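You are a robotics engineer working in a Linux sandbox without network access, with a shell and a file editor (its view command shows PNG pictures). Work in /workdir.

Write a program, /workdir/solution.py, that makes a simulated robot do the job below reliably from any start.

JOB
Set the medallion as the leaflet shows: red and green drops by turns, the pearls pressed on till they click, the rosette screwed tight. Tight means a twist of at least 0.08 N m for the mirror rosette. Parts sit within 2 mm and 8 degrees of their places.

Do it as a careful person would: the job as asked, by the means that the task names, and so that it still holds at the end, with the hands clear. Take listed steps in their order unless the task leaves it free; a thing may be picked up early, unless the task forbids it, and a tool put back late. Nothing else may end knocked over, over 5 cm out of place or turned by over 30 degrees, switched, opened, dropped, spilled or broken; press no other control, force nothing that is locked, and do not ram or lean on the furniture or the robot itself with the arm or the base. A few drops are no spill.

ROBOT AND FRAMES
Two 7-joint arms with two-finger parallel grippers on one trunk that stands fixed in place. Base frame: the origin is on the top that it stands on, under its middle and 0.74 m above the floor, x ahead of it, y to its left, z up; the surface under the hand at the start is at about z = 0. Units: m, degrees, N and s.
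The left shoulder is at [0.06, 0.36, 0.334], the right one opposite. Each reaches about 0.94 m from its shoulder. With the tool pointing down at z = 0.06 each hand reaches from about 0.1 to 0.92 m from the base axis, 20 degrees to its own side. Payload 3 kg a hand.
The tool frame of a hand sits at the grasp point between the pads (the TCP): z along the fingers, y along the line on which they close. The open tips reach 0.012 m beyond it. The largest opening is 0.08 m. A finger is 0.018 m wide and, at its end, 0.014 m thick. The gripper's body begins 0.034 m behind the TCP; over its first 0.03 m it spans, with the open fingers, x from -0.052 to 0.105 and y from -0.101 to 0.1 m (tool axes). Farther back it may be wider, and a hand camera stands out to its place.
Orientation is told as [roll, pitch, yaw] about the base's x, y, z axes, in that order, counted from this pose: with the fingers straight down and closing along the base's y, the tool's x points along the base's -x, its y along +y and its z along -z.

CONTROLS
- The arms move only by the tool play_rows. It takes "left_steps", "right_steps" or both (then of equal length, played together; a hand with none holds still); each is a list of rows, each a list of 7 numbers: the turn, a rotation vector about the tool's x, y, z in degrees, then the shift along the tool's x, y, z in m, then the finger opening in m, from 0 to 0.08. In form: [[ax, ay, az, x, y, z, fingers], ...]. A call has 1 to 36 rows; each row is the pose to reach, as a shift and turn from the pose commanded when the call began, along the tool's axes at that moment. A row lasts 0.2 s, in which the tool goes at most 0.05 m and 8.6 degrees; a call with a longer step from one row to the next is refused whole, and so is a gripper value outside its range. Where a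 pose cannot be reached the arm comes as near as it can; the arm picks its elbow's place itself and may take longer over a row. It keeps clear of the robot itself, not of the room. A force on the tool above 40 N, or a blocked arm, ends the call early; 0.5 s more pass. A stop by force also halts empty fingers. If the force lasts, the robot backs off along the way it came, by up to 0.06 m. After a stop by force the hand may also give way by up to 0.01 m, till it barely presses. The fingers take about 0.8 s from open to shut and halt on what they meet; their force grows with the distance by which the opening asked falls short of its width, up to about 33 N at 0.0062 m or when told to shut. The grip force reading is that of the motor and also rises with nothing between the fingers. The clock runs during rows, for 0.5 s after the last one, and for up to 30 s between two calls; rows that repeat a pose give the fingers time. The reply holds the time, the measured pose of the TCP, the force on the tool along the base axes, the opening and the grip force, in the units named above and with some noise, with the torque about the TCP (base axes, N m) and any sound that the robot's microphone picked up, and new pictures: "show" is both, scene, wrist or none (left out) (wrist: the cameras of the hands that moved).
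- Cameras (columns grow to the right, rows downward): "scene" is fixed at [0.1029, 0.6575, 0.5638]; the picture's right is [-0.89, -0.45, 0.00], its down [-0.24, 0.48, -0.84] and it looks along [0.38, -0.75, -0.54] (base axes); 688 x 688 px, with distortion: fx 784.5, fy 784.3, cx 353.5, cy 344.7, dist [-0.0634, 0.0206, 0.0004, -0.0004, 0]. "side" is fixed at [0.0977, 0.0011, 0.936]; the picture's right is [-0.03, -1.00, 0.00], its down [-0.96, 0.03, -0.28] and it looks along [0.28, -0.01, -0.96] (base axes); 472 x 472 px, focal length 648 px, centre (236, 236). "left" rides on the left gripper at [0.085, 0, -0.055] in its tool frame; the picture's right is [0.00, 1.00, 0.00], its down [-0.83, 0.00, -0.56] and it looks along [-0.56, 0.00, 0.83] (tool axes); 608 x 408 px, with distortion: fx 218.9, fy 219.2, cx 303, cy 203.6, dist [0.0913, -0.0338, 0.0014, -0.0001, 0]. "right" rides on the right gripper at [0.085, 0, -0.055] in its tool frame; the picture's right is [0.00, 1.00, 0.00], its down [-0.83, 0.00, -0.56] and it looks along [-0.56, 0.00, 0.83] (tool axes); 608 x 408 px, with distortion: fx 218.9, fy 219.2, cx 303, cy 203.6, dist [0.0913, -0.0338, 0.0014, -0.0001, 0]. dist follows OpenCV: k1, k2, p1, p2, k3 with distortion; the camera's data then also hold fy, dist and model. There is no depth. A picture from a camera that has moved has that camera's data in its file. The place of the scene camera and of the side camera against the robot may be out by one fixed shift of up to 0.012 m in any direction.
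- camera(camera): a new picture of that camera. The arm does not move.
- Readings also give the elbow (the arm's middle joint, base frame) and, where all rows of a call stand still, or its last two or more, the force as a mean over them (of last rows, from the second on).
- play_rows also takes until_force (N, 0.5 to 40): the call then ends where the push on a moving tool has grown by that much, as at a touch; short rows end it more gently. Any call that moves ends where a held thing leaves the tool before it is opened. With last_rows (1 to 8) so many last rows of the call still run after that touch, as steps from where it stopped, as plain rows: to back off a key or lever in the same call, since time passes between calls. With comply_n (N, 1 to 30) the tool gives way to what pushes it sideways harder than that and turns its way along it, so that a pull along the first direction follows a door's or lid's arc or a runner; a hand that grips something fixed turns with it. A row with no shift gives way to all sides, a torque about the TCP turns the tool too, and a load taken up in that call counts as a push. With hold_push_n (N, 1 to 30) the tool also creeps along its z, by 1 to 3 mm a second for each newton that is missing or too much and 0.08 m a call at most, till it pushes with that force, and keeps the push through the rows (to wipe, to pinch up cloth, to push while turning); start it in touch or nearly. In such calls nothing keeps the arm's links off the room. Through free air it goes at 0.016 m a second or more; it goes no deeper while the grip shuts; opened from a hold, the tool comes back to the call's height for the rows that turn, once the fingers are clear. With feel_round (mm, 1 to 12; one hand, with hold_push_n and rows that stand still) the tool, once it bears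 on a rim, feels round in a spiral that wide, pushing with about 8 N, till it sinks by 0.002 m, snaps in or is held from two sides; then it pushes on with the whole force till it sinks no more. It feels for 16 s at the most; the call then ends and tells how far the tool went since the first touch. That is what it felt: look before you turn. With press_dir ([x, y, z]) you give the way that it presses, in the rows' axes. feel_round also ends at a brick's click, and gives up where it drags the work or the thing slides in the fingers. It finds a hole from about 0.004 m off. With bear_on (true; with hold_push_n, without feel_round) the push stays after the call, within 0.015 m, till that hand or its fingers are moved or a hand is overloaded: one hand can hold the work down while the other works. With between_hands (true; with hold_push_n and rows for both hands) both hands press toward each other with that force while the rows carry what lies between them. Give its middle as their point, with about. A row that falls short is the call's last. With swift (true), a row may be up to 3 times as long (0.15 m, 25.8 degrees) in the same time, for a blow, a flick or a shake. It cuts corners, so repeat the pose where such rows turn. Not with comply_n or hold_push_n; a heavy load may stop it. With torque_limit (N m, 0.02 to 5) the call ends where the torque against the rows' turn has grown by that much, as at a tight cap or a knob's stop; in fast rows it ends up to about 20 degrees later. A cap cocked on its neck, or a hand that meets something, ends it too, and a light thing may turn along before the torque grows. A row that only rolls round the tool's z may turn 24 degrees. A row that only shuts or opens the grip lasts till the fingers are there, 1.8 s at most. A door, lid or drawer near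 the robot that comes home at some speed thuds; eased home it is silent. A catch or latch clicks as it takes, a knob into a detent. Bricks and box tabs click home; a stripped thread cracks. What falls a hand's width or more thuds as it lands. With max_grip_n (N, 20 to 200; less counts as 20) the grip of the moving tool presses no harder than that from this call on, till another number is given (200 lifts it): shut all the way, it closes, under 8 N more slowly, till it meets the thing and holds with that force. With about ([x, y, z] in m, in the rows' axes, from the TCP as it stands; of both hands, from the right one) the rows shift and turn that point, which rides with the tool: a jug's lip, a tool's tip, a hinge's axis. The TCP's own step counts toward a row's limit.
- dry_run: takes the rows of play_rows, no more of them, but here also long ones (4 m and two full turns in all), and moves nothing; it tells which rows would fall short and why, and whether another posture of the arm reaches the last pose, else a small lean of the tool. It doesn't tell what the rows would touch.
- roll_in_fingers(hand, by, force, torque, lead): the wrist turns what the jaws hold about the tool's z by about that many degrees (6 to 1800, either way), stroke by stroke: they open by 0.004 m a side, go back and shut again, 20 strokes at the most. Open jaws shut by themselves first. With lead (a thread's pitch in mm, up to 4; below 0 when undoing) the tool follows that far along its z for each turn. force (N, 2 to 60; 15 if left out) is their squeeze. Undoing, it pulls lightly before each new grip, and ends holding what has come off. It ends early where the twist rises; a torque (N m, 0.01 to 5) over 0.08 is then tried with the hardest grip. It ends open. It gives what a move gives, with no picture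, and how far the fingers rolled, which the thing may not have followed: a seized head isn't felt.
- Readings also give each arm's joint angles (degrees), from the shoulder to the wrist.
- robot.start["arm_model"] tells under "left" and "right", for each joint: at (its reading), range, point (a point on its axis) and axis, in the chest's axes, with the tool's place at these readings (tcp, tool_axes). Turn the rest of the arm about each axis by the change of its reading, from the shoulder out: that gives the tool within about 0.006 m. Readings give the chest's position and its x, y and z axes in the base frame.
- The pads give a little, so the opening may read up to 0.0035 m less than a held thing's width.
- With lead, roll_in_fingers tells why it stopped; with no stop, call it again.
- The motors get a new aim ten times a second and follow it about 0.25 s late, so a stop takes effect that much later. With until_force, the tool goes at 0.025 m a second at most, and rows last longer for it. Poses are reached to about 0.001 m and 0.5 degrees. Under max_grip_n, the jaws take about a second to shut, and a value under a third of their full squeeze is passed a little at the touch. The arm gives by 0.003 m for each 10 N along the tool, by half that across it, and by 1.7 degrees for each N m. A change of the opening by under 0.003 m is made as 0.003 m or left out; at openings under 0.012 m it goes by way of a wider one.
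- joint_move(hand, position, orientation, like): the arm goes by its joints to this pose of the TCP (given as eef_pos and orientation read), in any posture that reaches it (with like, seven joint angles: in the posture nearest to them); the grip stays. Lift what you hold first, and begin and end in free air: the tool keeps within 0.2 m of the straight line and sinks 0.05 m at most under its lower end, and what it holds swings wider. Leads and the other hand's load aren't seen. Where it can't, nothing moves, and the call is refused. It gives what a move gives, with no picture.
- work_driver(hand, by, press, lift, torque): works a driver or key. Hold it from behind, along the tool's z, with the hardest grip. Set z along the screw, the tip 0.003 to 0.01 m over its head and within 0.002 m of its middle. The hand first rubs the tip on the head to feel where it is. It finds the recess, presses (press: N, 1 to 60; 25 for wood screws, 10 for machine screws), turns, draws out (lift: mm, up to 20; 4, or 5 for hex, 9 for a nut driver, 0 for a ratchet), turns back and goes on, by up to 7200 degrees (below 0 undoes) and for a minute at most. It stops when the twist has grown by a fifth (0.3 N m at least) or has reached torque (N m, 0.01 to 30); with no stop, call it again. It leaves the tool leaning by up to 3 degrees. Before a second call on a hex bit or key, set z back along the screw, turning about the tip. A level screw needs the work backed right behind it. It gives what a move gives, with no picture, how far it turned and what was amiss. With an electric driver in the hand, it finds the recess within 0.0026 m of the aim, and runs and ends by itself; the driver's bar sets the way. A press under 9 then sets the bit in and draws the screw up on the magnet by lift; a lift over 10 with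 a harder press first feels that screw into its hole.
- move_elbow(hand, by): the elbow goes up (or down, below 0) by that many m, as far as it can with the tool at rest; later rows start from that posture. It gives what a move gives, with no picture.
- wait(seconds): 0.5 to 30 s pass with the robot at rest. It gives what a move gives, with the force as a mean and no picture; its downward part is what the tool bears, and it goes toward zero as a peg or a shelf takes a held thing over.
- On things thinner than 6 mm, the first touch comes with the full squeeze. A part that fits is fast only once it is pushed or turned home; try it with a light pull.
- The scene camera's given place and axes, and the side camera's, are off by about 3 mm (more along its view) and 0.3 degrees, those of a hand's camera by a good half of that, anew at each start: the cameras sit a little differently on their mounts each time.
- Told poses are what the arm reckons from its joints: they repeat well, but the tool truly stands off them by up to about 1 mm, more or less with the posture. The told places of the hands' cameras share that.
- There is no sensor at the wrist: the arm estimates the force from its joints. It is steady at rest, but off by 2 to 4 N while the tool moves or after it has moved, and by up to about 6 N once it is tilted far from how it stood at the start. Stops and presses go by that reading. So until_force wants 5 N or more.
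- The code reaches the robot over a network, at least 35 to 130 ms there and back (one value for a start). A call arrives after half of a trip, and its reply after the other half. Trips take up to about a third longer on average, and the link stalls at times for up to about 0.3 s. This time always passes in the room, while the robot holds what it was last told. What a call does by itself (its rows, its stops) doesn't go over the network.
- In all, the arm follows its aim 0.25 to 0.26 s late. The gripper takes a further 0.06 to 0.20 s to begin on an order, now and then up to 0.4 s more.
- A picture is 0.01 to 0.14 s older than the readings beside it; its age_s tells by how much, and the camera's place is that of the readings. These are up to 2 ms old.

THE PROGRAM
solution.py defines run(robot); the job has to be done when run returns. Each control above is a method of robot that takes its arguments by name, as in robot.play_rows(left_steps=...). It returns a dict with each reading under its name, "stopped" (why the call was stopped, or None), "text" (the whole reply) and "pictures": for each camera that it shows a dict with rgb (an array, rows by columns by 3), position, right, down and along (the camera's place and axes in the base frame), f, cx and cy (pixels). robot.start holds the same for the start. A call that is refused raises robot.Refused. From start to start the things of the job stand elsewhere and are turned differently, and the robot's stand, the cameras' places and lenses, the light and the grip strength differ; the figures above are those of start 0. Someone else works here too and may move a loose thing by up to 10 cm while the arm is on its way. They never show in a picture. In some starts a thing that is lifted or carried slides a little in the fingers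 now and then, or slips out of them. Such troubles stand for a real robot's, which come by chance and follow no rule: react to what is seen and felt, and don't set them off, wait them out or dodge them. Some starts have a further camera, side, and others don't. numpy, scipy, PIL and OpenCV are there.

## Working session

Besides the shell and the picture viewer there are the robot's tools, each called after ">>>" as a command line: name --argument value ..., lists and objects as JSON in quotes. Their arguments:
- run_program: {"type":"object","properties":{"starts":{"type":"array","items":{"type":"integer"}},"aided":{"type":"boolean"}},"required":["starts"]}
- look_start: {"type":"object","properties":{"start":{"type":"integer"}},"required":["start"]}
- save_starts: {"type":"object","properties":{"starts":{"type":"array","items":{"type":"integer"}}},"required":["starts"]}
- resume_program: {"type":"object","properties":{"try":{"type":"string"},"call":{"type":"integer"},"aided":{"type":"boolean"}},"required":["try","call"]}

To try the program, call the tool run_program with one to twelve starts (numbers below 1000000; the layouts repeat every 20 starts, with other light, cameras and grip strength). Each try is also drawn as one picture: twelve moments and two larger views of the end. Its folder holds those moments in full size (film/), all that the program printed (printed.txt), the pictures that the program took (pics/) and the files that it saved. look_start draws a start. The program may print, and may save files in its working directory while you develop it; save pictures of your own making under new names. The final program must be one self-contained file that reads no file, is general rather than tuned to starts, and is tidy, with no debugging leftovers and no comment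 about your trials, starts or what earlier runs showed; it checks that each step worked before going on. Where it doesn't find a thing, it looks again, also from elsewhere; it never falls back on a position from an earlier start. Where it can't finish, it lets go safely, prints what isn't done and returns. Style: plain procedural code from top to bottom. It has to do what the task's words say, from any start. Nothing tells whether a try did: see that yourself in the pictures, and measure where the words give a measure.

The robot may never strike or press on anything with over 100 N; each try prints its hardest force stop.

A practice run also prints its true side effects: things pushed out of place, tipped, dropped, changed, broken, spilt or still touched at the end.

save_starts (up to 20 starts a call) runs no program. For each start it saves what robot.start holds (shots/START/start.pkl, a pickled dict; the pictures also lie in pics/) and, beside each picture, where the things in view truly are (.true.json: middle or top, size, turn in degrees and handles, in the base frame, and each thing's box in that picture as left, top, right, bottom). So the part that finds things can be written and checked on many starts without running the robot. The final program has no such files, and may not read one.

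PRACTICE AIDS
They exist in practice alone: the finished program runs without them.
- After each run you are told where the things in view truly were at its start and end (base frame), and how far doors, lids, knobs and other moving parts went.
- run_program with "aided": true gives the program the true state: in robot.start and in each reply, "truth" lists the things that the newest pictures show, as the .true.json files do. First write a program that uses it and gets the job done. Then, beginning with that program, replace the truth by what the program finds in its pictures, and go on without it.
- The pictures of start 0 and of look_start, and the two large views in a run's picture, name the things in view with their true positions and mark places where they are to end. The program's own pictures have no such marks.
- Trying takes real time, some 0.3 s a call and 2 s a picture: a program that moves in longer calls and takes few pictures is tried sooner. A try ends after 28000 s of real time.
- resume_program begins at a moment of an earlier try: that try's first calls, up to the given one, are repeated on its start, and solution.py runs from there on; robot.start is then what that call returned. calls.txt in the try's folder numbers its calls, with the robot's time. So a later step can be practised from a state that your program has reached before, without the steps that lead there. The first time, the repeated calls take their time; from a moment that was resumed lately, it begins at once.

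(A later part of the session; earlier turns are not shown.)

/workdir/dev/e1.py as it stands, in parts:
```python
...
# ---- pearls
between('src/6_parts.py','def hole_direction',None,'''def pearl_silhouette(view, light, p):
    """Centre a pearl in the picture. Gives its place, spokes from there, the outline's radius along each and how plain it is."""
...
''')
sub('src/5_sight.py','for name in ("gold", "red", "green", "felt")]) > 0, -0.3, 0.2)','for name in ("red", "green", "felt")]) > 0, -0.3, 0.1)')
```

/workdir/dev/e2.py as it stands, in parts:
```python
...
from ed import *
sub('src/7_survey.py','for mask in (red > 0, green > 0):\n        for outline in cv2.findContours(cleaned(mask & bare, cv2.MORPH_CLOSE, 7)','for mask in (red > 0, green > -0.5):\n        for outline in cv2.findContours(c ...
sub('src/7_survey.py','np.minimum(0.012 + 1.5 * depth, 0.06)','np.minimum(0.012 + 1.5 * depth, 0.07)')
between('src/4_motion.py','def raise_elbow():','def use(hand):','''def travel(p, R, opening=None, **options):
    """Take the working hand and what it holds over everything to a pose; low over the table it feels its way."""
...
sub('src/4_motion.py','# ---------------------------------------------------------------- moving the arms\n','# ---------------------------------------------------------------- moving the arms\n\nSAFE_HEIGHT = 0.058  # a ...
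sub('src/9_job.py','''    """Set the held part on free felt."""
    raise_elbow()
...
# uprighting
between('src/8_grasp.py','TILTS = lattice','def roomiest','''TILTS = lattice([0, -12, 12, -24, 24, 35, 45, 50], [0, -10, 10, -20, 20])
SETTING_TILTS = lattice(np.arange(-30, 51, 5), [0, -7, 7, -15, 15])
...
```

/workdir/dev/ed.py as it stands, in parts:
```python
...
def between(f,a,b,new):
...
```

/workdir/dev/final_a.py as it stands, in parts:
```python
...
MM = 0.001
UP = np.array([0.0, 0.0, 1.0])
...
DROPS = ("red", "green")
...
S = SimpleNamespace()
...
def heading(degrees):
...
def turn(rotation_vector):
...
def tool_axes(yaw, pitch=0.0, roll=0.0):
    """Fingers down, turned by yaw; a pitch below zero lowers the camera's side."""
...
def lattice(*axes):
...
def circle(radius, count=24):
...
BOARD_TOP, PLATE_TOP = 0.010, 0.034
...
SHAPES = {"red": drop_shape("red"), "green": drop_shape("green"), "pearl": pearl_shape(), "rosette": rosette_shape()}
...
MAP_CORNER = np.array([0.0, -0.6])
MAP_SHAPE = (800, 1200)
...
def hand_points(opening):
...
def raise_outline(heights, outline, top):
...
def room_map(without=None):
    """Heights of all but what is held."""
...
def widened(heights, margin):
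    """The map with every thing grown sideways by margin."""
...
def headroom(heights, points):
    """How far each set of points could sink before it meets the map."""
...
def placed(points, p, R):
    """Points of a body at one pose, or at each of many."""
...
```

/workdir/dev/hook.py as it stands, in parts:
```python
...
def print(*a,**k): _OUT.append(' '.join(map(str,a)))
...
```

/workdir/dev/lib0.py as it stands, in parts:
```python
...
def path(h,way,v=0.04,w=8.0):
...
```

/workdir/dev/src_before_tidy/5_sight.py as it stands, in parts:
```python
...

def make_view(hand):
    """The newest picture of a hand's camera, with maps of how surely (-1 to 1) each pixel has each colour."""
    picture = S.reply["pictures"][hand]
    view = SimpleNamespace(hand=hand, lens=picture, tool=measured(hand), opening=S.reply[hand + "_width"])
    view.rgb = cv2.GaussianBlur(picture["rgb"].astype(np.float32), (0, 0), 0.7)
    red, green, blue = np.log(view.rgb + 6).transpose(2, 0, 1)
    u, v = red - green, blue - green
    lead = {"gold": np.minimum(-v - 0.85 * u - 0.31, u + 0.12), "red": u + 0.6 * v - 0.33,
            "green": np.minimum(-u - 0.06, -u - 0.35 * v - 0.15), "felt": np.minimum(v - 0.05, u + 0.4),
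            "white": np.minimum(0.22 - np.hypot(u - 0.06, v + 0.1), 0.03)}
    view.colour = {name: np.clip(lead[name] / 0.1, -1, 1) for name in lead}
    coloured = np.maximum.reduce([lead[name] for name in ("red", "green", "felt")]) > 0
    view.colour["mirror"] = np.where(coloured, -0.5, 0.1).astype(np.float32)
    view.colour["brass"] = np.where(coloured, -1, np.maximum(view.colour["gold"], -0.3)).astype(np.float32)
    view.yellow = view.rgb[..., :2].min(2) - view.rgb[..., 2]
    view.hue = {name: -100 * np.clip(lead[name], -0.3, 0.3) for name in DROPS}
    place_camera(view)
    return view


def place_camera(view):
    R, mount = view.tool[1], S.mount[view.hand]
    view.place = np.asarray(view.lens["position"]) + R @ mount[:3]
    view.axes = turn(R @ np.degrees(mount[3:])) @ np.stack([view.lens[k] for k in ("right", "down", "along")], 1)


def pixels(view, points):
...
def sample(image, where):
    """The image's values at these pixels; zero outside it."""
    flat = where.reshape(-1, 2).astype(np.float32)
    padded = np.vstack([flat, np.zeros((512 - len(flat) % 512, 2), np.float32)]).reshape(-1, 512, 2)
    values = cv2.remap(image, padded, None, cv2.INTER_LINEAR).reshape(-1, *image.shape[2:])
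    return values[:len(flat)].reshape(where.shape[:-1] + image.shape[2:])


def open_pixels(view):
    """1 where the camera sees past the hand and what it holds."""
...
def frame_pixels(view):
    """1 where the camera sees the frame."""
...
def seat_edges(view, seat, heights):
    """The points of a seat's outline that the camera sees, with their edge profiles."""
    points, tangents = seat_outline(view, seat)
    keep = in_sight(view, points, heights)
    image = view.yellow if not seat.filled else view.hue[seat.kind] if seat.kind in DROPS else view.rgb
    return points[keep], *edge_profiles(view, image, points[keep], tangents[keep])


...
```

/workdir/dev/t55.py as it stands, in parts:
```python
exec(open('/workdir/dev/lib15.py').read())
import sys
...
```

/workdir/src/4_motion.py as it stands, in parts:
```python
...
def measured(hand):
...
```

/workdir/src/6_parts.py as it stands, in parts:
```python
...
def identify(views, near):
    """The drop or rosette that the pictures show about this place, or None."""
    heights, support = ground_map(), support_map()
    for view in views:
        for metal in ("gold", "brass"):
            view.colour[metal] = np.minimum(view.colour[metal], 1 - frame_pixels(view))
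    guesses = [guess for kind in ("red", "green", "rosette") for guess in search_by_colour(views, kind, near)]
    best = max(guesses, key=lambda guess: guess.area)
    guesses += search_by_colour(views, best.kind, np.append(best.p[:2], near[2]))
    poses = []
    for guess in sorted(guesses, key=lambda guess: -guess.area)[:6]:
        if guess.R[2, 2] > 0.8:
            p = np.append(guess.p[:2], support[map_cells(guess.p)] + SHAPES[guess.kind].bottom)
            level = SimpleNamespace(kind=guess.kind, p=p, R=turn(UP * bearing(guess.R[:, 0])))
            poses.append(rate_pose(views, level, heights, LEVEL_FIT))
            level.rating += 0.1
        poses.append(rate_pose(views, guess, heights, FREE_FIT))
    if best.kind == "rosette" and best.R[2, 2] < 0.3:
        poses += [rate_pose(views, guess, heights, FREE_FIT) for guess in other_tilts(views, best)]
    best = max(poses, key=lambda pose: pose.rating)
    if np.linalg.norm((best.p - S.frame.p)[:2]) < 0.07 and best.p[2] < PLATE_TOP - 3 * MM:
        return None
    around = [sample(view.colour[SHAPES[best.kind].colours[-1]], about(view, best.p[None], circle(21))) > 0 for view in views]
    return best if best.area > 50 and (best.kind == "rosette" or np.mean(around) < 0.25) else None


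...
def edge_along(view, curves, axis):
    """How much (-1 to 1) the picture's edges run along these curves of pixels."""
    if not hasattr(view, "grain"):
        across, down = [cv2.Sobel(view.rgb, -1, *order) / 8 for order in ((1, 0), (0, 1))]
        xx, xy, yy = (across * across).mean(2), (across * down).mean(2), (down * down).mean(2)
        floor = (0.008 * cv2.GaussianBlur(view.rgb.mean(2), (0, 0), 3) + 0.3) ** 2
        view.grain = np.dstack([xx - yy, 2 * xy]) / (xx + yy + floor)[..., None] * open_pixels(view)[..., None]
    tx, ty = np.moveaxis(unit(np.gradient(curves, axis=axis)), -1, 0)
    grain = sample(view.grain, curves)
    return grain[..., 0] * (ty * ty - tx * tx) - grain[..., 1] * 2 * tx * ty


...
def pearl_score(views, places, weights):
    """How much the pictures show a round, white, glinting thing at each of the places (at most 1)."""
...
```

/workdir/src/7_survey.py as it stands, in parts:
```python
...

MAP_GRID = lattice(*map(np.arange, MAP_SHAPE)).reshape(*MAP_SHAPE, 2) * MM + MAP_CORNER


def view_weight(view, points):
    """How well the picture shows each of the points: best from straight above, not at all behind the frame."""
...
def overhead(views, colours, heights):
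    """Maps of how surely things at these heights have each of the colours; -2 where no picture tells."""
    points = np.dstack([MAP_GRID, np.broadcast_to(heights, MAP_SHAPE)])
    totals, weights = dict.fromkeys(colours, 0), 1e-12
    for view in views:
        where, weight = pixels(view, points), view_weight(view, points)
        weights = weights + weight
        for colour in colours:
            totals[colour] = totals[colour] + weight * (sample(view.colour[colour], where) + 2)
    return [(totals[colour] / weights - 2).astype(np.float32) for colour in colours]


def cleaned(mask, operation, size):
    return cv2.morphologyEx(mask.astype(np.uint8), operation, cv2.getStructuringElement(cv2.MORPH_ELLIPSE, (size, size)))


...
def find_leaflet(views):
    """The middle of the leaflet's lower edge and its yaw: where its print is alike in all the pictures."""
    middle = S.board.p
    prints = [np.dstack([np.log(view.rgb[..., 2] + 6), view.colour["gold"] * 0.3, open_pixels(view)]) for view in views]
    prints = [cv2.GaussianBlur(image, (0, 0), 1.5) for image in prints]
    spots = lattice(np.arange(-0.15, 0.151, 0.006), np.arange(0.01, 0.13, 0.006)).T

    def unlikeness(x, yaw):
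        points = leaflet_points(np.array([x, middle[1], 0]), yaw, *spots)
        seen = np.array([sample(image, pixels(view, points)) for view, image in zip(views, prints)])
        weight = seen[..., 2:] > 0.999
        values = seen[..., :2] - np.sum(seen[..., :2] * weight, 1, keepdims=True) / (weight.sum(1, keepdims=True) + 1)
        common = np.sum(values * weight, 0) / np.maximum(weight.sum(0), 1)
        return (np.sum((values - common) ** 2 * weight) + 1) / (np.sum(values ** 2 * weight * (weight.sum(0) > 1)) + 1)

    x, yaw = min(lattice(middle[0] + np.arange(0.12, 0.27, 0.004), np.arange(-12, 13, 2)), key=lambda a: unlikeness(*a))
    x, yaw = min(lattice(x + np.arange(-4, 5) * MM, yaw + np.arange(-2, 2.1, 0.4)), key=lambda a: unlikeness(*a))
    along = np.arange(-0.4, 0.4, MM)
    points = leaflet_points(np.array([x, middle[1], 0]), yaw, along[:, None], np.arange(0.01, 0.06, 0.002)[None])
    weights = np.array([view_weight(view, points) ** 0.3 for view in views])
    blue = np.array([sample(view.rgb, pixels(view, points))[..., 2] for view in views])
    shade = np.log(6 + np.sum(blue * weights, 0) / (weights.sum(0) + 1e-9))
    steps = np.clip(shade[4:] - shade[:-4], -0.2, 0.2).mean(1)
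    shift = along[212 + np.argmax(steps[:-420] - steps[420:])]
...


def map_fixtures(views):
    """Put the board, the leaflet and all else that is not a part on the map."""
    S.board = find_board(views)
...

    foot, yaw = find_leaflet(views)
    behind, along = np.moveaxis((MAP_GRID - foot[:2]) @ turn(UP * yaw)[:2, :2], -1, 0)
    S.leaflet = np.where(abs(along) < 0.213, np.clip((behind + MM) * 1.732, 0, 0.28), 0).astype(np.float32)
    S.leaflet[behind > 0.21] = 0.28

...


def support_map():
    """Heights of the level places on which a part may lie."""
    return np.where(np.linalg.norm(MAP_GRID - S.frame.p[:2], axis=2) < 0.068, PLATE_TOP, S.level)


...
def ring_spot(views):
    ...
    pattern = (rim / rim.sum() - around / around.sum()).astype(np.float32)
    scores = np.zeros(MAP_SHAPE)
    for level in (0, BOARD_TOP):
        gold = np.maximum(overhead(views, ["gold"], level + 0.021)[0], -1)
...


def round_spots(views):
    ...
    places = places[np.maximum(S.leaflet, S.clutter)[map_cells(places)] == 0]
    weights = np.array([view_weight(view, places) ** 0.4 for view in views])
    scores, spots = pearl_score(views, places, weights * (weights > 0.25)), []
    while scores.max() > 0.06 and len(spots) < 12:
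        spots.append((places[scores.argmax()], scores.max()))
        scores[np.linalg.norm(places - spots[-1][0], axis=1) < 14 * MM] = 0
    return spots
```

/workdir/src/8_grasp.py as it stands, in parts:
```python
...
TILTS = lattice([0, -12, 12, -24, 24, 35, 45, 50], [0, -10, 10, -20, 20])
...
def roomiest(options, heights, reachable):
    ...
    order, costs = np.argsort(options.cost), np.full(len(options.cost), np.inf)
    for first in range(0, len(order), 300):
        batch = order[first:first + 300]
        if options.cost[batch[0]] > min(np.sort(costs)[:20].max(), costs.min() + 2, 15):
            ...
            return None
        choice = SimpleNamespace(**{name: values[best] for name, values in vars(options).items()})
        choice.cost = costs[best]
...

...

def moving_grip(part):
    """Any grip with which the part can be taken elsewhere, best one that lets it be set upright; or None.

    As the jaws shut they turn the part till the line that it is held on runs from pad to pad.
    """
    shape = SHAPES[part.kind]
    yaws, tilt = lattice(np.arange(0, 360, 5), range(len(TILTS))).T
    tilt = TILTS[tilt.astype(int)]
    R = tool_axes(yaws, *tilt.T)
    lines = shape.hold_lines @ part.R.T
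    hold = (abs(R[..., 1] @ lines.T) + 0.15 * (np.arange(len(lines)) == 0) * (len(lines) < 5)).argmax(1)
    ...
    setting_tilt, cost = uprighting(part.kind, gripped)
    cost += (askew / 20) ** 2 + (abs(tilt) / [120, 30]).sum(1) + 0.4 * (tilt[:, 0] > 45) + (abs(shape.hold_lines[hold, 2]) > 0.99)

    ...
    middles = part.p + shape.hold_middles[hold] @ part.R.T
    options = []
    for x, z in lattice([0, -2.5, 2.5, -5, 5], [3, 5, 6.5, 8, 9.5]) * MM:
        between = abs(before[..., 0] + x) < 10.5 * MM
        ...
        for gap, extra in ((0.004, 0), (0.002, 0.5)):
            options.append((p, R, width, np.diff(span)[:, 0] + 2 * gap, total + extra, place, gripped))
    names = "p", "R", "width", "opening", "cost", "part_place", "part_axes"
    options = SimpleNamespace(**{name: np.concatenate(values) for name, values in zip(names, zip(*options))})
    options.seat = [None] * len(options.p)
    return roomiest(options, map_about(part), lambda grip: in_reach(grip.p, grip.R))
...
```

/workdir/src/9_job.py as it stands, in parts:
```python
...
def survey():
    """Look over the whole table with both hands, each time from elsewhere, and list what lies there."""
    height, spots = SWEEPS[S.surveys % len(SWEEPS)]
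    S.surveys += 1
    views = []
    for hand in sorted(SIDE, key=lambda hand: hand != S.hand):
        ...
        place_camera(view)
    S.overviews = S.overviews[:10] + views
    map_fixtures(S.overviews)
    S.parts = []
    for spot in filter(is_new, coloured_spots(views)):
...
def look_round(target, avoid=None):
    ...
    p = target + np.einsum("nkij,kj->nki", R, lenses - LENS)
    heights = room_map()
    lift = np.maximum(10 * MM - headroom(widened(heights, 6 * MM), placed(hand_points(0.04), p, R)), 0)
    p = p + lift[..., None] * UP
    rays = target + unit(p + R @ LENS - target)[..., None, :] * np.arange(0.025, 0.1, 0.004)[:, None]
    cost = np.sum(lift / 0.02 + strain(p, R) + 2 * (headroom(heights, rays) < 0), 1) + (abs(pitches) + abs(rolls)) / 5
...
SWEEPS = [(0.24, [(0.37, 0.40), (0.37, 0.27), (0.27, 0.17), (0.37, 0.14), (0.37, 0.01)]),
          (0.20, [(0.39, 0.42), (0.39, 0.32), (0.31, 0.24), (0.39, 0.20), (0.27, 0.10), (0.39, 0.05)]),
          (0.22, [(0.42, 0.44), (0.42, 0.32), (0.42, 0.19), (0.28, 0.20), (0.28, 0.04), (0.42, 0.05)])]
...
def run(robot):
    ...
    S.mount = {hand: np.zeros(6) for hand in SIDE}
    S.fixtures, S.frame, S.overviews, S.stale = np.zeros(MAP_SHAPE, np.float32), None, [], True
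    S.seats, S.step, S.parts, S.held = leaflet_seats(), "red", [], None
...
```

```bash
cd /workdir && cp -r src dev/src_before_mem
cat > /tmp/e8.py <<'EOF'
import sys, re
sys.path.insert(0,'/workdir/dev'); from ed import *
M='src/4_motion.py'; J='src/9_job.py'; V='src/7_survey.py'; G='src/8_grasp.py'; P='src/6_parts.py'; I='src/5_sight.py'
# views
between(I,'def make_view(hand):','def place_camera','''def colour_leads(rgb):
    """By how much each pixel lies within each colour; below zero if it lies outside."""
    red, green, blue = np.log(rgb + 6).transpose(2, 0, 1)
    u, v = red - green, blue - green
    return {"gold": np.minimum(-v - 0.85 * u - 0.31, u + 0.12), "red": u + 0.6 * v - 0.33,
            "green": np.minimum(-u - 0.06, -u - 0.35 * v - 0.15), "felt": np.minimum(v - 0.05, u + 0.4),
            "white": np.minimum(0.22 - np.hypot(u - 0.06, v + 0.1), 0.03)}


def make_view(hand):
    """The newest picture of a hand's camera, with maps of how surely (-1 to 1) each pixel has each colour."""
    picture = S.reply["pictures"][hand]
    view = SimpleNamespace(hand=hand, lens=picture, tool=measured(hand), opening=S.reply[hand + "_width"])
    view.rgb = cv2.GaussianBlur(picture["rgb"].astype(np.float32), (0, 0), 0.7)
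    colour = {name: np.clip(lead / 0.1, -1, 1) for name, lead in colour_leads(view.rgb).items()}
    coloured = np.maximum.reduce([colour[name] for name in ("red", "green", "felt")]) > 0
    colour["mirror"] = np.where(coloured, -0.5, 0.1)
    colour["brass"] = np.where(coloured, -1, np.maximum(colour["gold"], -0.3))
    view.colour = {name: image.astype(np.float16) for name, image in colour.items()}
    place_camera(view)
    return view


''')
sub(I,'''    values = cv2.remap(image, padded, None, cv2.INTER_LINEAR).reshape(-1, *image.shape[2:])''',
'''    values = cv2.remap(image.astype(np.float32, copy=False), padded, None, cv2.INTER_LINEAR).reshape(-1, *image.shape[2:])''')
sub(I,'''    image = view.yellow if not seat.filled else view.hue[seat.kind] if seat.kind in DROPS else view.rgb
''','''    if not seat.filled:
        image = np.minimum(view.rgb[..., 0], view.rgb[..., 1]) - view.rgb[..., 2]
    elif seat.kind in DROPS:
        image = -100 * np.clip(colour_leads(view.rgb)[seat.kind], -0.3, 0.3)
    else:
        image = view.rgb
''')
sub(P,"np.minimum(view.colour[metal], 1 - frame_pixels(view))","np.minimum(view.colour[metal], 1 - frame_pixels(view), dtype=np.float16)")
sub(P,'''        view.grain = np.dstack([xx - yy, 2 * xy]) / (xx + yy + floor)[..., None] * open_pixels(view)[..., None]
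''','''        view.grain = (np.dstack([xx - yy, 2 * xy]) * (open_pixels(view) / (xx + yy + floor))[..., None]).astype(np.float16)
''')
# maps
sub(V,'''MAP_GRID = lattice(*map(np.arange, MAP_SHAPE)).reshape(*MAP_SHAPE, 2) * MM + MAP_CORNER
''','''MAP_GRID = np.dstack(np.indices(MAP_SHAPE, np.float32)) * MM + MAP_CORNER.astype(np.float32)
''')
between(V,'''    points = np.dstack([MAP_GRID, np.broadcast_to(heights, MAP_SHAPE)])''','def cleaned','''    maps = np.zeros((len(colours), *MAP_SHAPE), np.float32)
    for strip in np.array_split(np.arange(MAP_SHAPE[0]), 8):
        points = np.dstack([MAP_GRID[strip], np.broadcast_to(heights, MAP_SHAPE)[strip]])
        totals, weights = 0, 1e-12
        for view in views:
            where, weight = pixels(view, points), view_weight(view, points)
            totals = totals + weight * np.array([sample(view.colour[colour], where) + 2 for colour in colours])
            weights = weights + weight
        maps[:, strip] = totals / weights - 2
    return maps


''')
sub(V,'''    prints = [np.dstack([np.log(view.rgb[..., 2] + 6), view.colour["gold"] * 0.3, open_pixels(view)]) for view in views]
    prints = [cv2.GaussianBlur(image, (0, 0), 1.5) for image in prints]
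''','''    layers = ([np.log(view.rgb[..., 2] + 6), view.colour["gold"] * 0.3, open_pixels(view)] for view in views)
    prints = [cv2.GaussianBlur(np.dstack(images), (0, 0), 1.5) for images in layers]
''')
sub(V,'''    behind, along = np.moveaxis((MAP_GRID - foot[:2]) @ turn(UP * yaw)[:2, :2], -1, 0)
''','''    behind, along = [MAP_GRID @ way[:2].astype(np.float32) - float(foot @ way) for way in (heading(yaw), heading(yaw + 90))]
''')
sub(V,'''    return np.where(np.linalg.norm(MAP_GRID - S.frame.p[:2], axis=2) < 0.068, PLATE_TOP, S.level)
''','''    heights = S.level.copy()
    raise_outline(heights, S.frame.p[:2] + circle(0.0675, 60), PLATE_TOP)
    return heights
''')
sub(V,"    scores = np.zeros(MAP_SHAPE)\n","    scores = np.zeros(MAP_SHAPE, np.float32)\n")
sub(V,'''    weights = np.array([view_weight(view, places) ** 0.4 for view in views])
    scores, spots = pearl_score(views, places, weights * (weights > 0.25)), []
''','''    scores, spots = np.zeros(len(places)), []
    for first in range(8):
        weights = np.array([view_weight(view, places[first::8]) ** 0.4 for view in views])
        scores[first::8] = pearl_score(views, places[first::8], weights * (weights > 0.25))
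''')
sub(V,"spots.append((places[scores.argmax()], scores.max()))","spots.append((places[scores.argmax()].copy(), scores.max()))")
# grips
sub(G,'''    for first in range(0, len(order), 300):
        batch = order[first:first + 300]''','''    for first in range(0, len(order), 100):
        batch = order[first:first + 100]''')
sub(G,'''def moving_grip(part):
    """Any grip with which the part can be taken elsewhere, best one that lets it be set upright; or None.

    As the jaws shut they turn the part till the line that it is held on runs from pad to pad.
    """
    shape = SHAPES[part.kind]
    yaws, tilt = lattice(np.arange(0, 360, 5), range(len(TILTS))).T
    tilt = TILTS[tilt.astype(int)]
    R = tool_axes(yaws, *tilt.T)
''','''def grips_at(part, tilt):
    """The grips on a part with the hand at one pitch and roll, as batches of arrays.

    As the jaws shut they turn the part till the line that it is held on runs from pad to pad.
    """
    shape = SHAPES[part.kind]
    R = tool_axes(np.arange(0, 360, 5), *tilt)
''')
sub(G,"(abs(tilt) / [120, 30]).sum(1) + 0.4 * (tilt[:, 0] > 45) + ","(abs(tilt) / [120, 30]).sum() + 0.4 * (tilt[0] > 45) + ")
sub(G,'''            options.append((p, R, width, np.diff(span)[:, 0] + 2 * gap, total + extra, place, gripped))
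    names = "p", "R", "width", "opening", "cost", "part_place", "part_axes"
    options = SimpleNamespace(**{name: np.concatenate(values) for name, values in zip(names, zip(*options))})
''','''            batches.append((p, R, width, np.diff(span)[:, 0] + 2 * gap, total + extra, place, gripped))
    return batches


def moving_grip(part):
    """Any grip with which the part can be taken elsewhere, best one that lets it be set upright; or None."""
    batches = [batch for tilt in TILTS for batch in grips_at(part, tilt)]
    names = "p", "R", "width", "opening", "cost", "part_place", "part_axes"
    options = SimpleNamespace(**{name: np.concatenate(values) for name, values in zip(names, zip(*batches))})
''')
sub(G,'''    options = []
    for x, z in''','''    batches = []
    for x, z in''')
sub(G,"choice = SimpleNamespace(**{name: values[best] for name, values in vars(options).items()})",
      "choice = SimpleNamespace(**{name: values[best] for name, values in vars(options).items()})")
# job
sub(J,'''    heights = room_map()
    lift = np.maximum(10 * MM - headroom(widened(heights, 6 * MM), placed(hand_points(0.04), p, R)), 0)
''','''    heights = room_map()
    grown, points = widened(heights, 6 * MM), hand_points(0.04)
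    lift = np.maximum(10 * MM - np.array([headroom(grown, placed(points, *poses)) for poses in zip(p, R)]), 0)
''')
sub(J,'''    height, spots = SWEEPS[S.surveys % len(SWEEPS)]
    S.surveys += 1
''','''    widest = S.surveys % len(SWEEPS) == 0
    height, spots = SWEEPS[S.surveys % len(SWEEPS)]
    S.surveys += 1
''')
sub(J,'''    S.overviews = S.overviews[:10] + views
    map_fixtures(S.overviews)
''','''    if widest or not S.fixtures.any():
        map_fixtures(views)
''')
sub(J,"S.fixtures, S.frame, S.overviews, S.stale = np.zeros(MAP_SHAPE, np.float32), None, [], True","S.fixtures, S.frame, S.stale = np.zeros(MAP_SHAPE, np.float32), None, True")
EOF
python /tmp/e8.py && python dev/t56.py; grep -n "overviews\|\.hue\|\.yellow" src/*.py; python -c "import numpy; print(numpy.__version__)"
```

```text
import [48, 85] 153.94921875
first_survey     extra peak    250 MB kept    88  8.3s rss 411
find_frame       extra peak     20 MB kept     0  2.1s rss 411
map_fixtures     extra peak     38 MB kept     0  4.5s rss 368
coloured         extra peak     36 MB kept     0  1.4s rss 368
ring             extra peak     29 MB kept     0  2.6s rss 368
round            extra peak     46 MB kept    10  3.5s rss 368
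views            extra peak     35 MB kept    20  0.1s rss 368
identify rosette extra peak     29 MB kept     0  1.3s rss 385
moving_grip      extra peak    101 MB kept    28  2.5s rss 381
1464 1538
setting_grip     extra peak     61 MB kept     0  0.3s rss 371
views            extra peak     36 MB kept    21  0.1s rss 389
identify red     extra peak     29 MB kept     0  1.5s rss 396
moving_grip      extra peak    101 MB kept    28  2.0s rss 399
799 1538
setting_grip     extra peak     48 MB kept     0  0.0s rss 416
views            extra peak     71 MB kept    23  0.1s rss 433
identify pearl   extra peak     18 MB kept     3  0.2s rss 433
hole             extra peak     16 MB kept     0  0.1s rss 433
moving_grip      extra peak    101 MB kept    28  2.1s rss 422
936 1538
setting_grip     extra peak     61 MB kept     0  0.6s rss 441
look_round       extra peak      9 MB kept     0  0.8s rss 441
2.3.5
```

```bash
cd /workdir && grep -B2 -A1 "passed its limit" runs/031_start165/out.txt | cut -c1-170; grep -h "play_rows.*short" runs/031_start16[35]/out.txt | cut -c1-220; grep -h ELBOW runs/031_*/out.txt; grep -h "hardest press" runs/03[1]_*/out.txt runs/028_*/out.txt | sed -E 's/.*hardest press/hp/' | cut -c1-110 | sort | uniq -c | sort -rn | head -8
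```

```text
  lowered [[-0.1, -0.5, -0.2], [0.2, 0.8, 0.7], [-0.1, -0.3, -1.0]] [-0.  -0.1 -2. ] height 2.0 [0.1, -0.2, -0.2]
      >> 508 play_rows stopped in row 6 (left hand): touch
      >> 516 play_rows heard: snap / stopped in row 1 (left hand): the force on the tool passed its limit at 40 N (the readings are from after the stop); the commanded po
    press [ 0.9 -1.7  2.3] [0.7, -1.3, -0.3] 1
      >> 666 play_rows left hand out of reach, approached as far as the arm can: row 1 (row 1: the arm would meet the other arm; short by 0.02 m and 0.0 degrees)
      >> 577 play_rows left hand out of reach, approached as far as the arm can: row 3 (row 3: the arm would meet the other arm; short by 0.008 m and 0.0 degrees)
      >> 578 play_rows left hand out of reach, approached as far as the arm can: row 1 (row 1: the arm would meet the other arm; short by 0.024 m and 0.0 degrees)
    ELBOW [9.7, 17.6, 35.2, 142.6, -24.3, 25.6, -152.4]
    ELBOW [99.4, 30.5, -54.1, 155.2, -26.9, 1.4, 107.2]
    ELBOW [53.5, 42.2, 19.4, 104.9, -22.4, 36.9, -93.4]
    ELBOW [41.1, 69.2, 51.1, 75.0, -39.3, 56.3, -74.0]
    ELBOW [48.3, 40.0, 29.0, 111.5, -5.8, 33.2, -88.6]
    ELBOW [39.0, 74.1, 58.9, 71.1, -47.2, 69.5, -100.4]
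    ELBOW [53.5, 39.4, 18.2, 104.9, 0.9, 46.1, -126.9]
    ELBOW [55.7, 40.6, 8.7, 102.2, -8.8, 37.9, -35.5]
```

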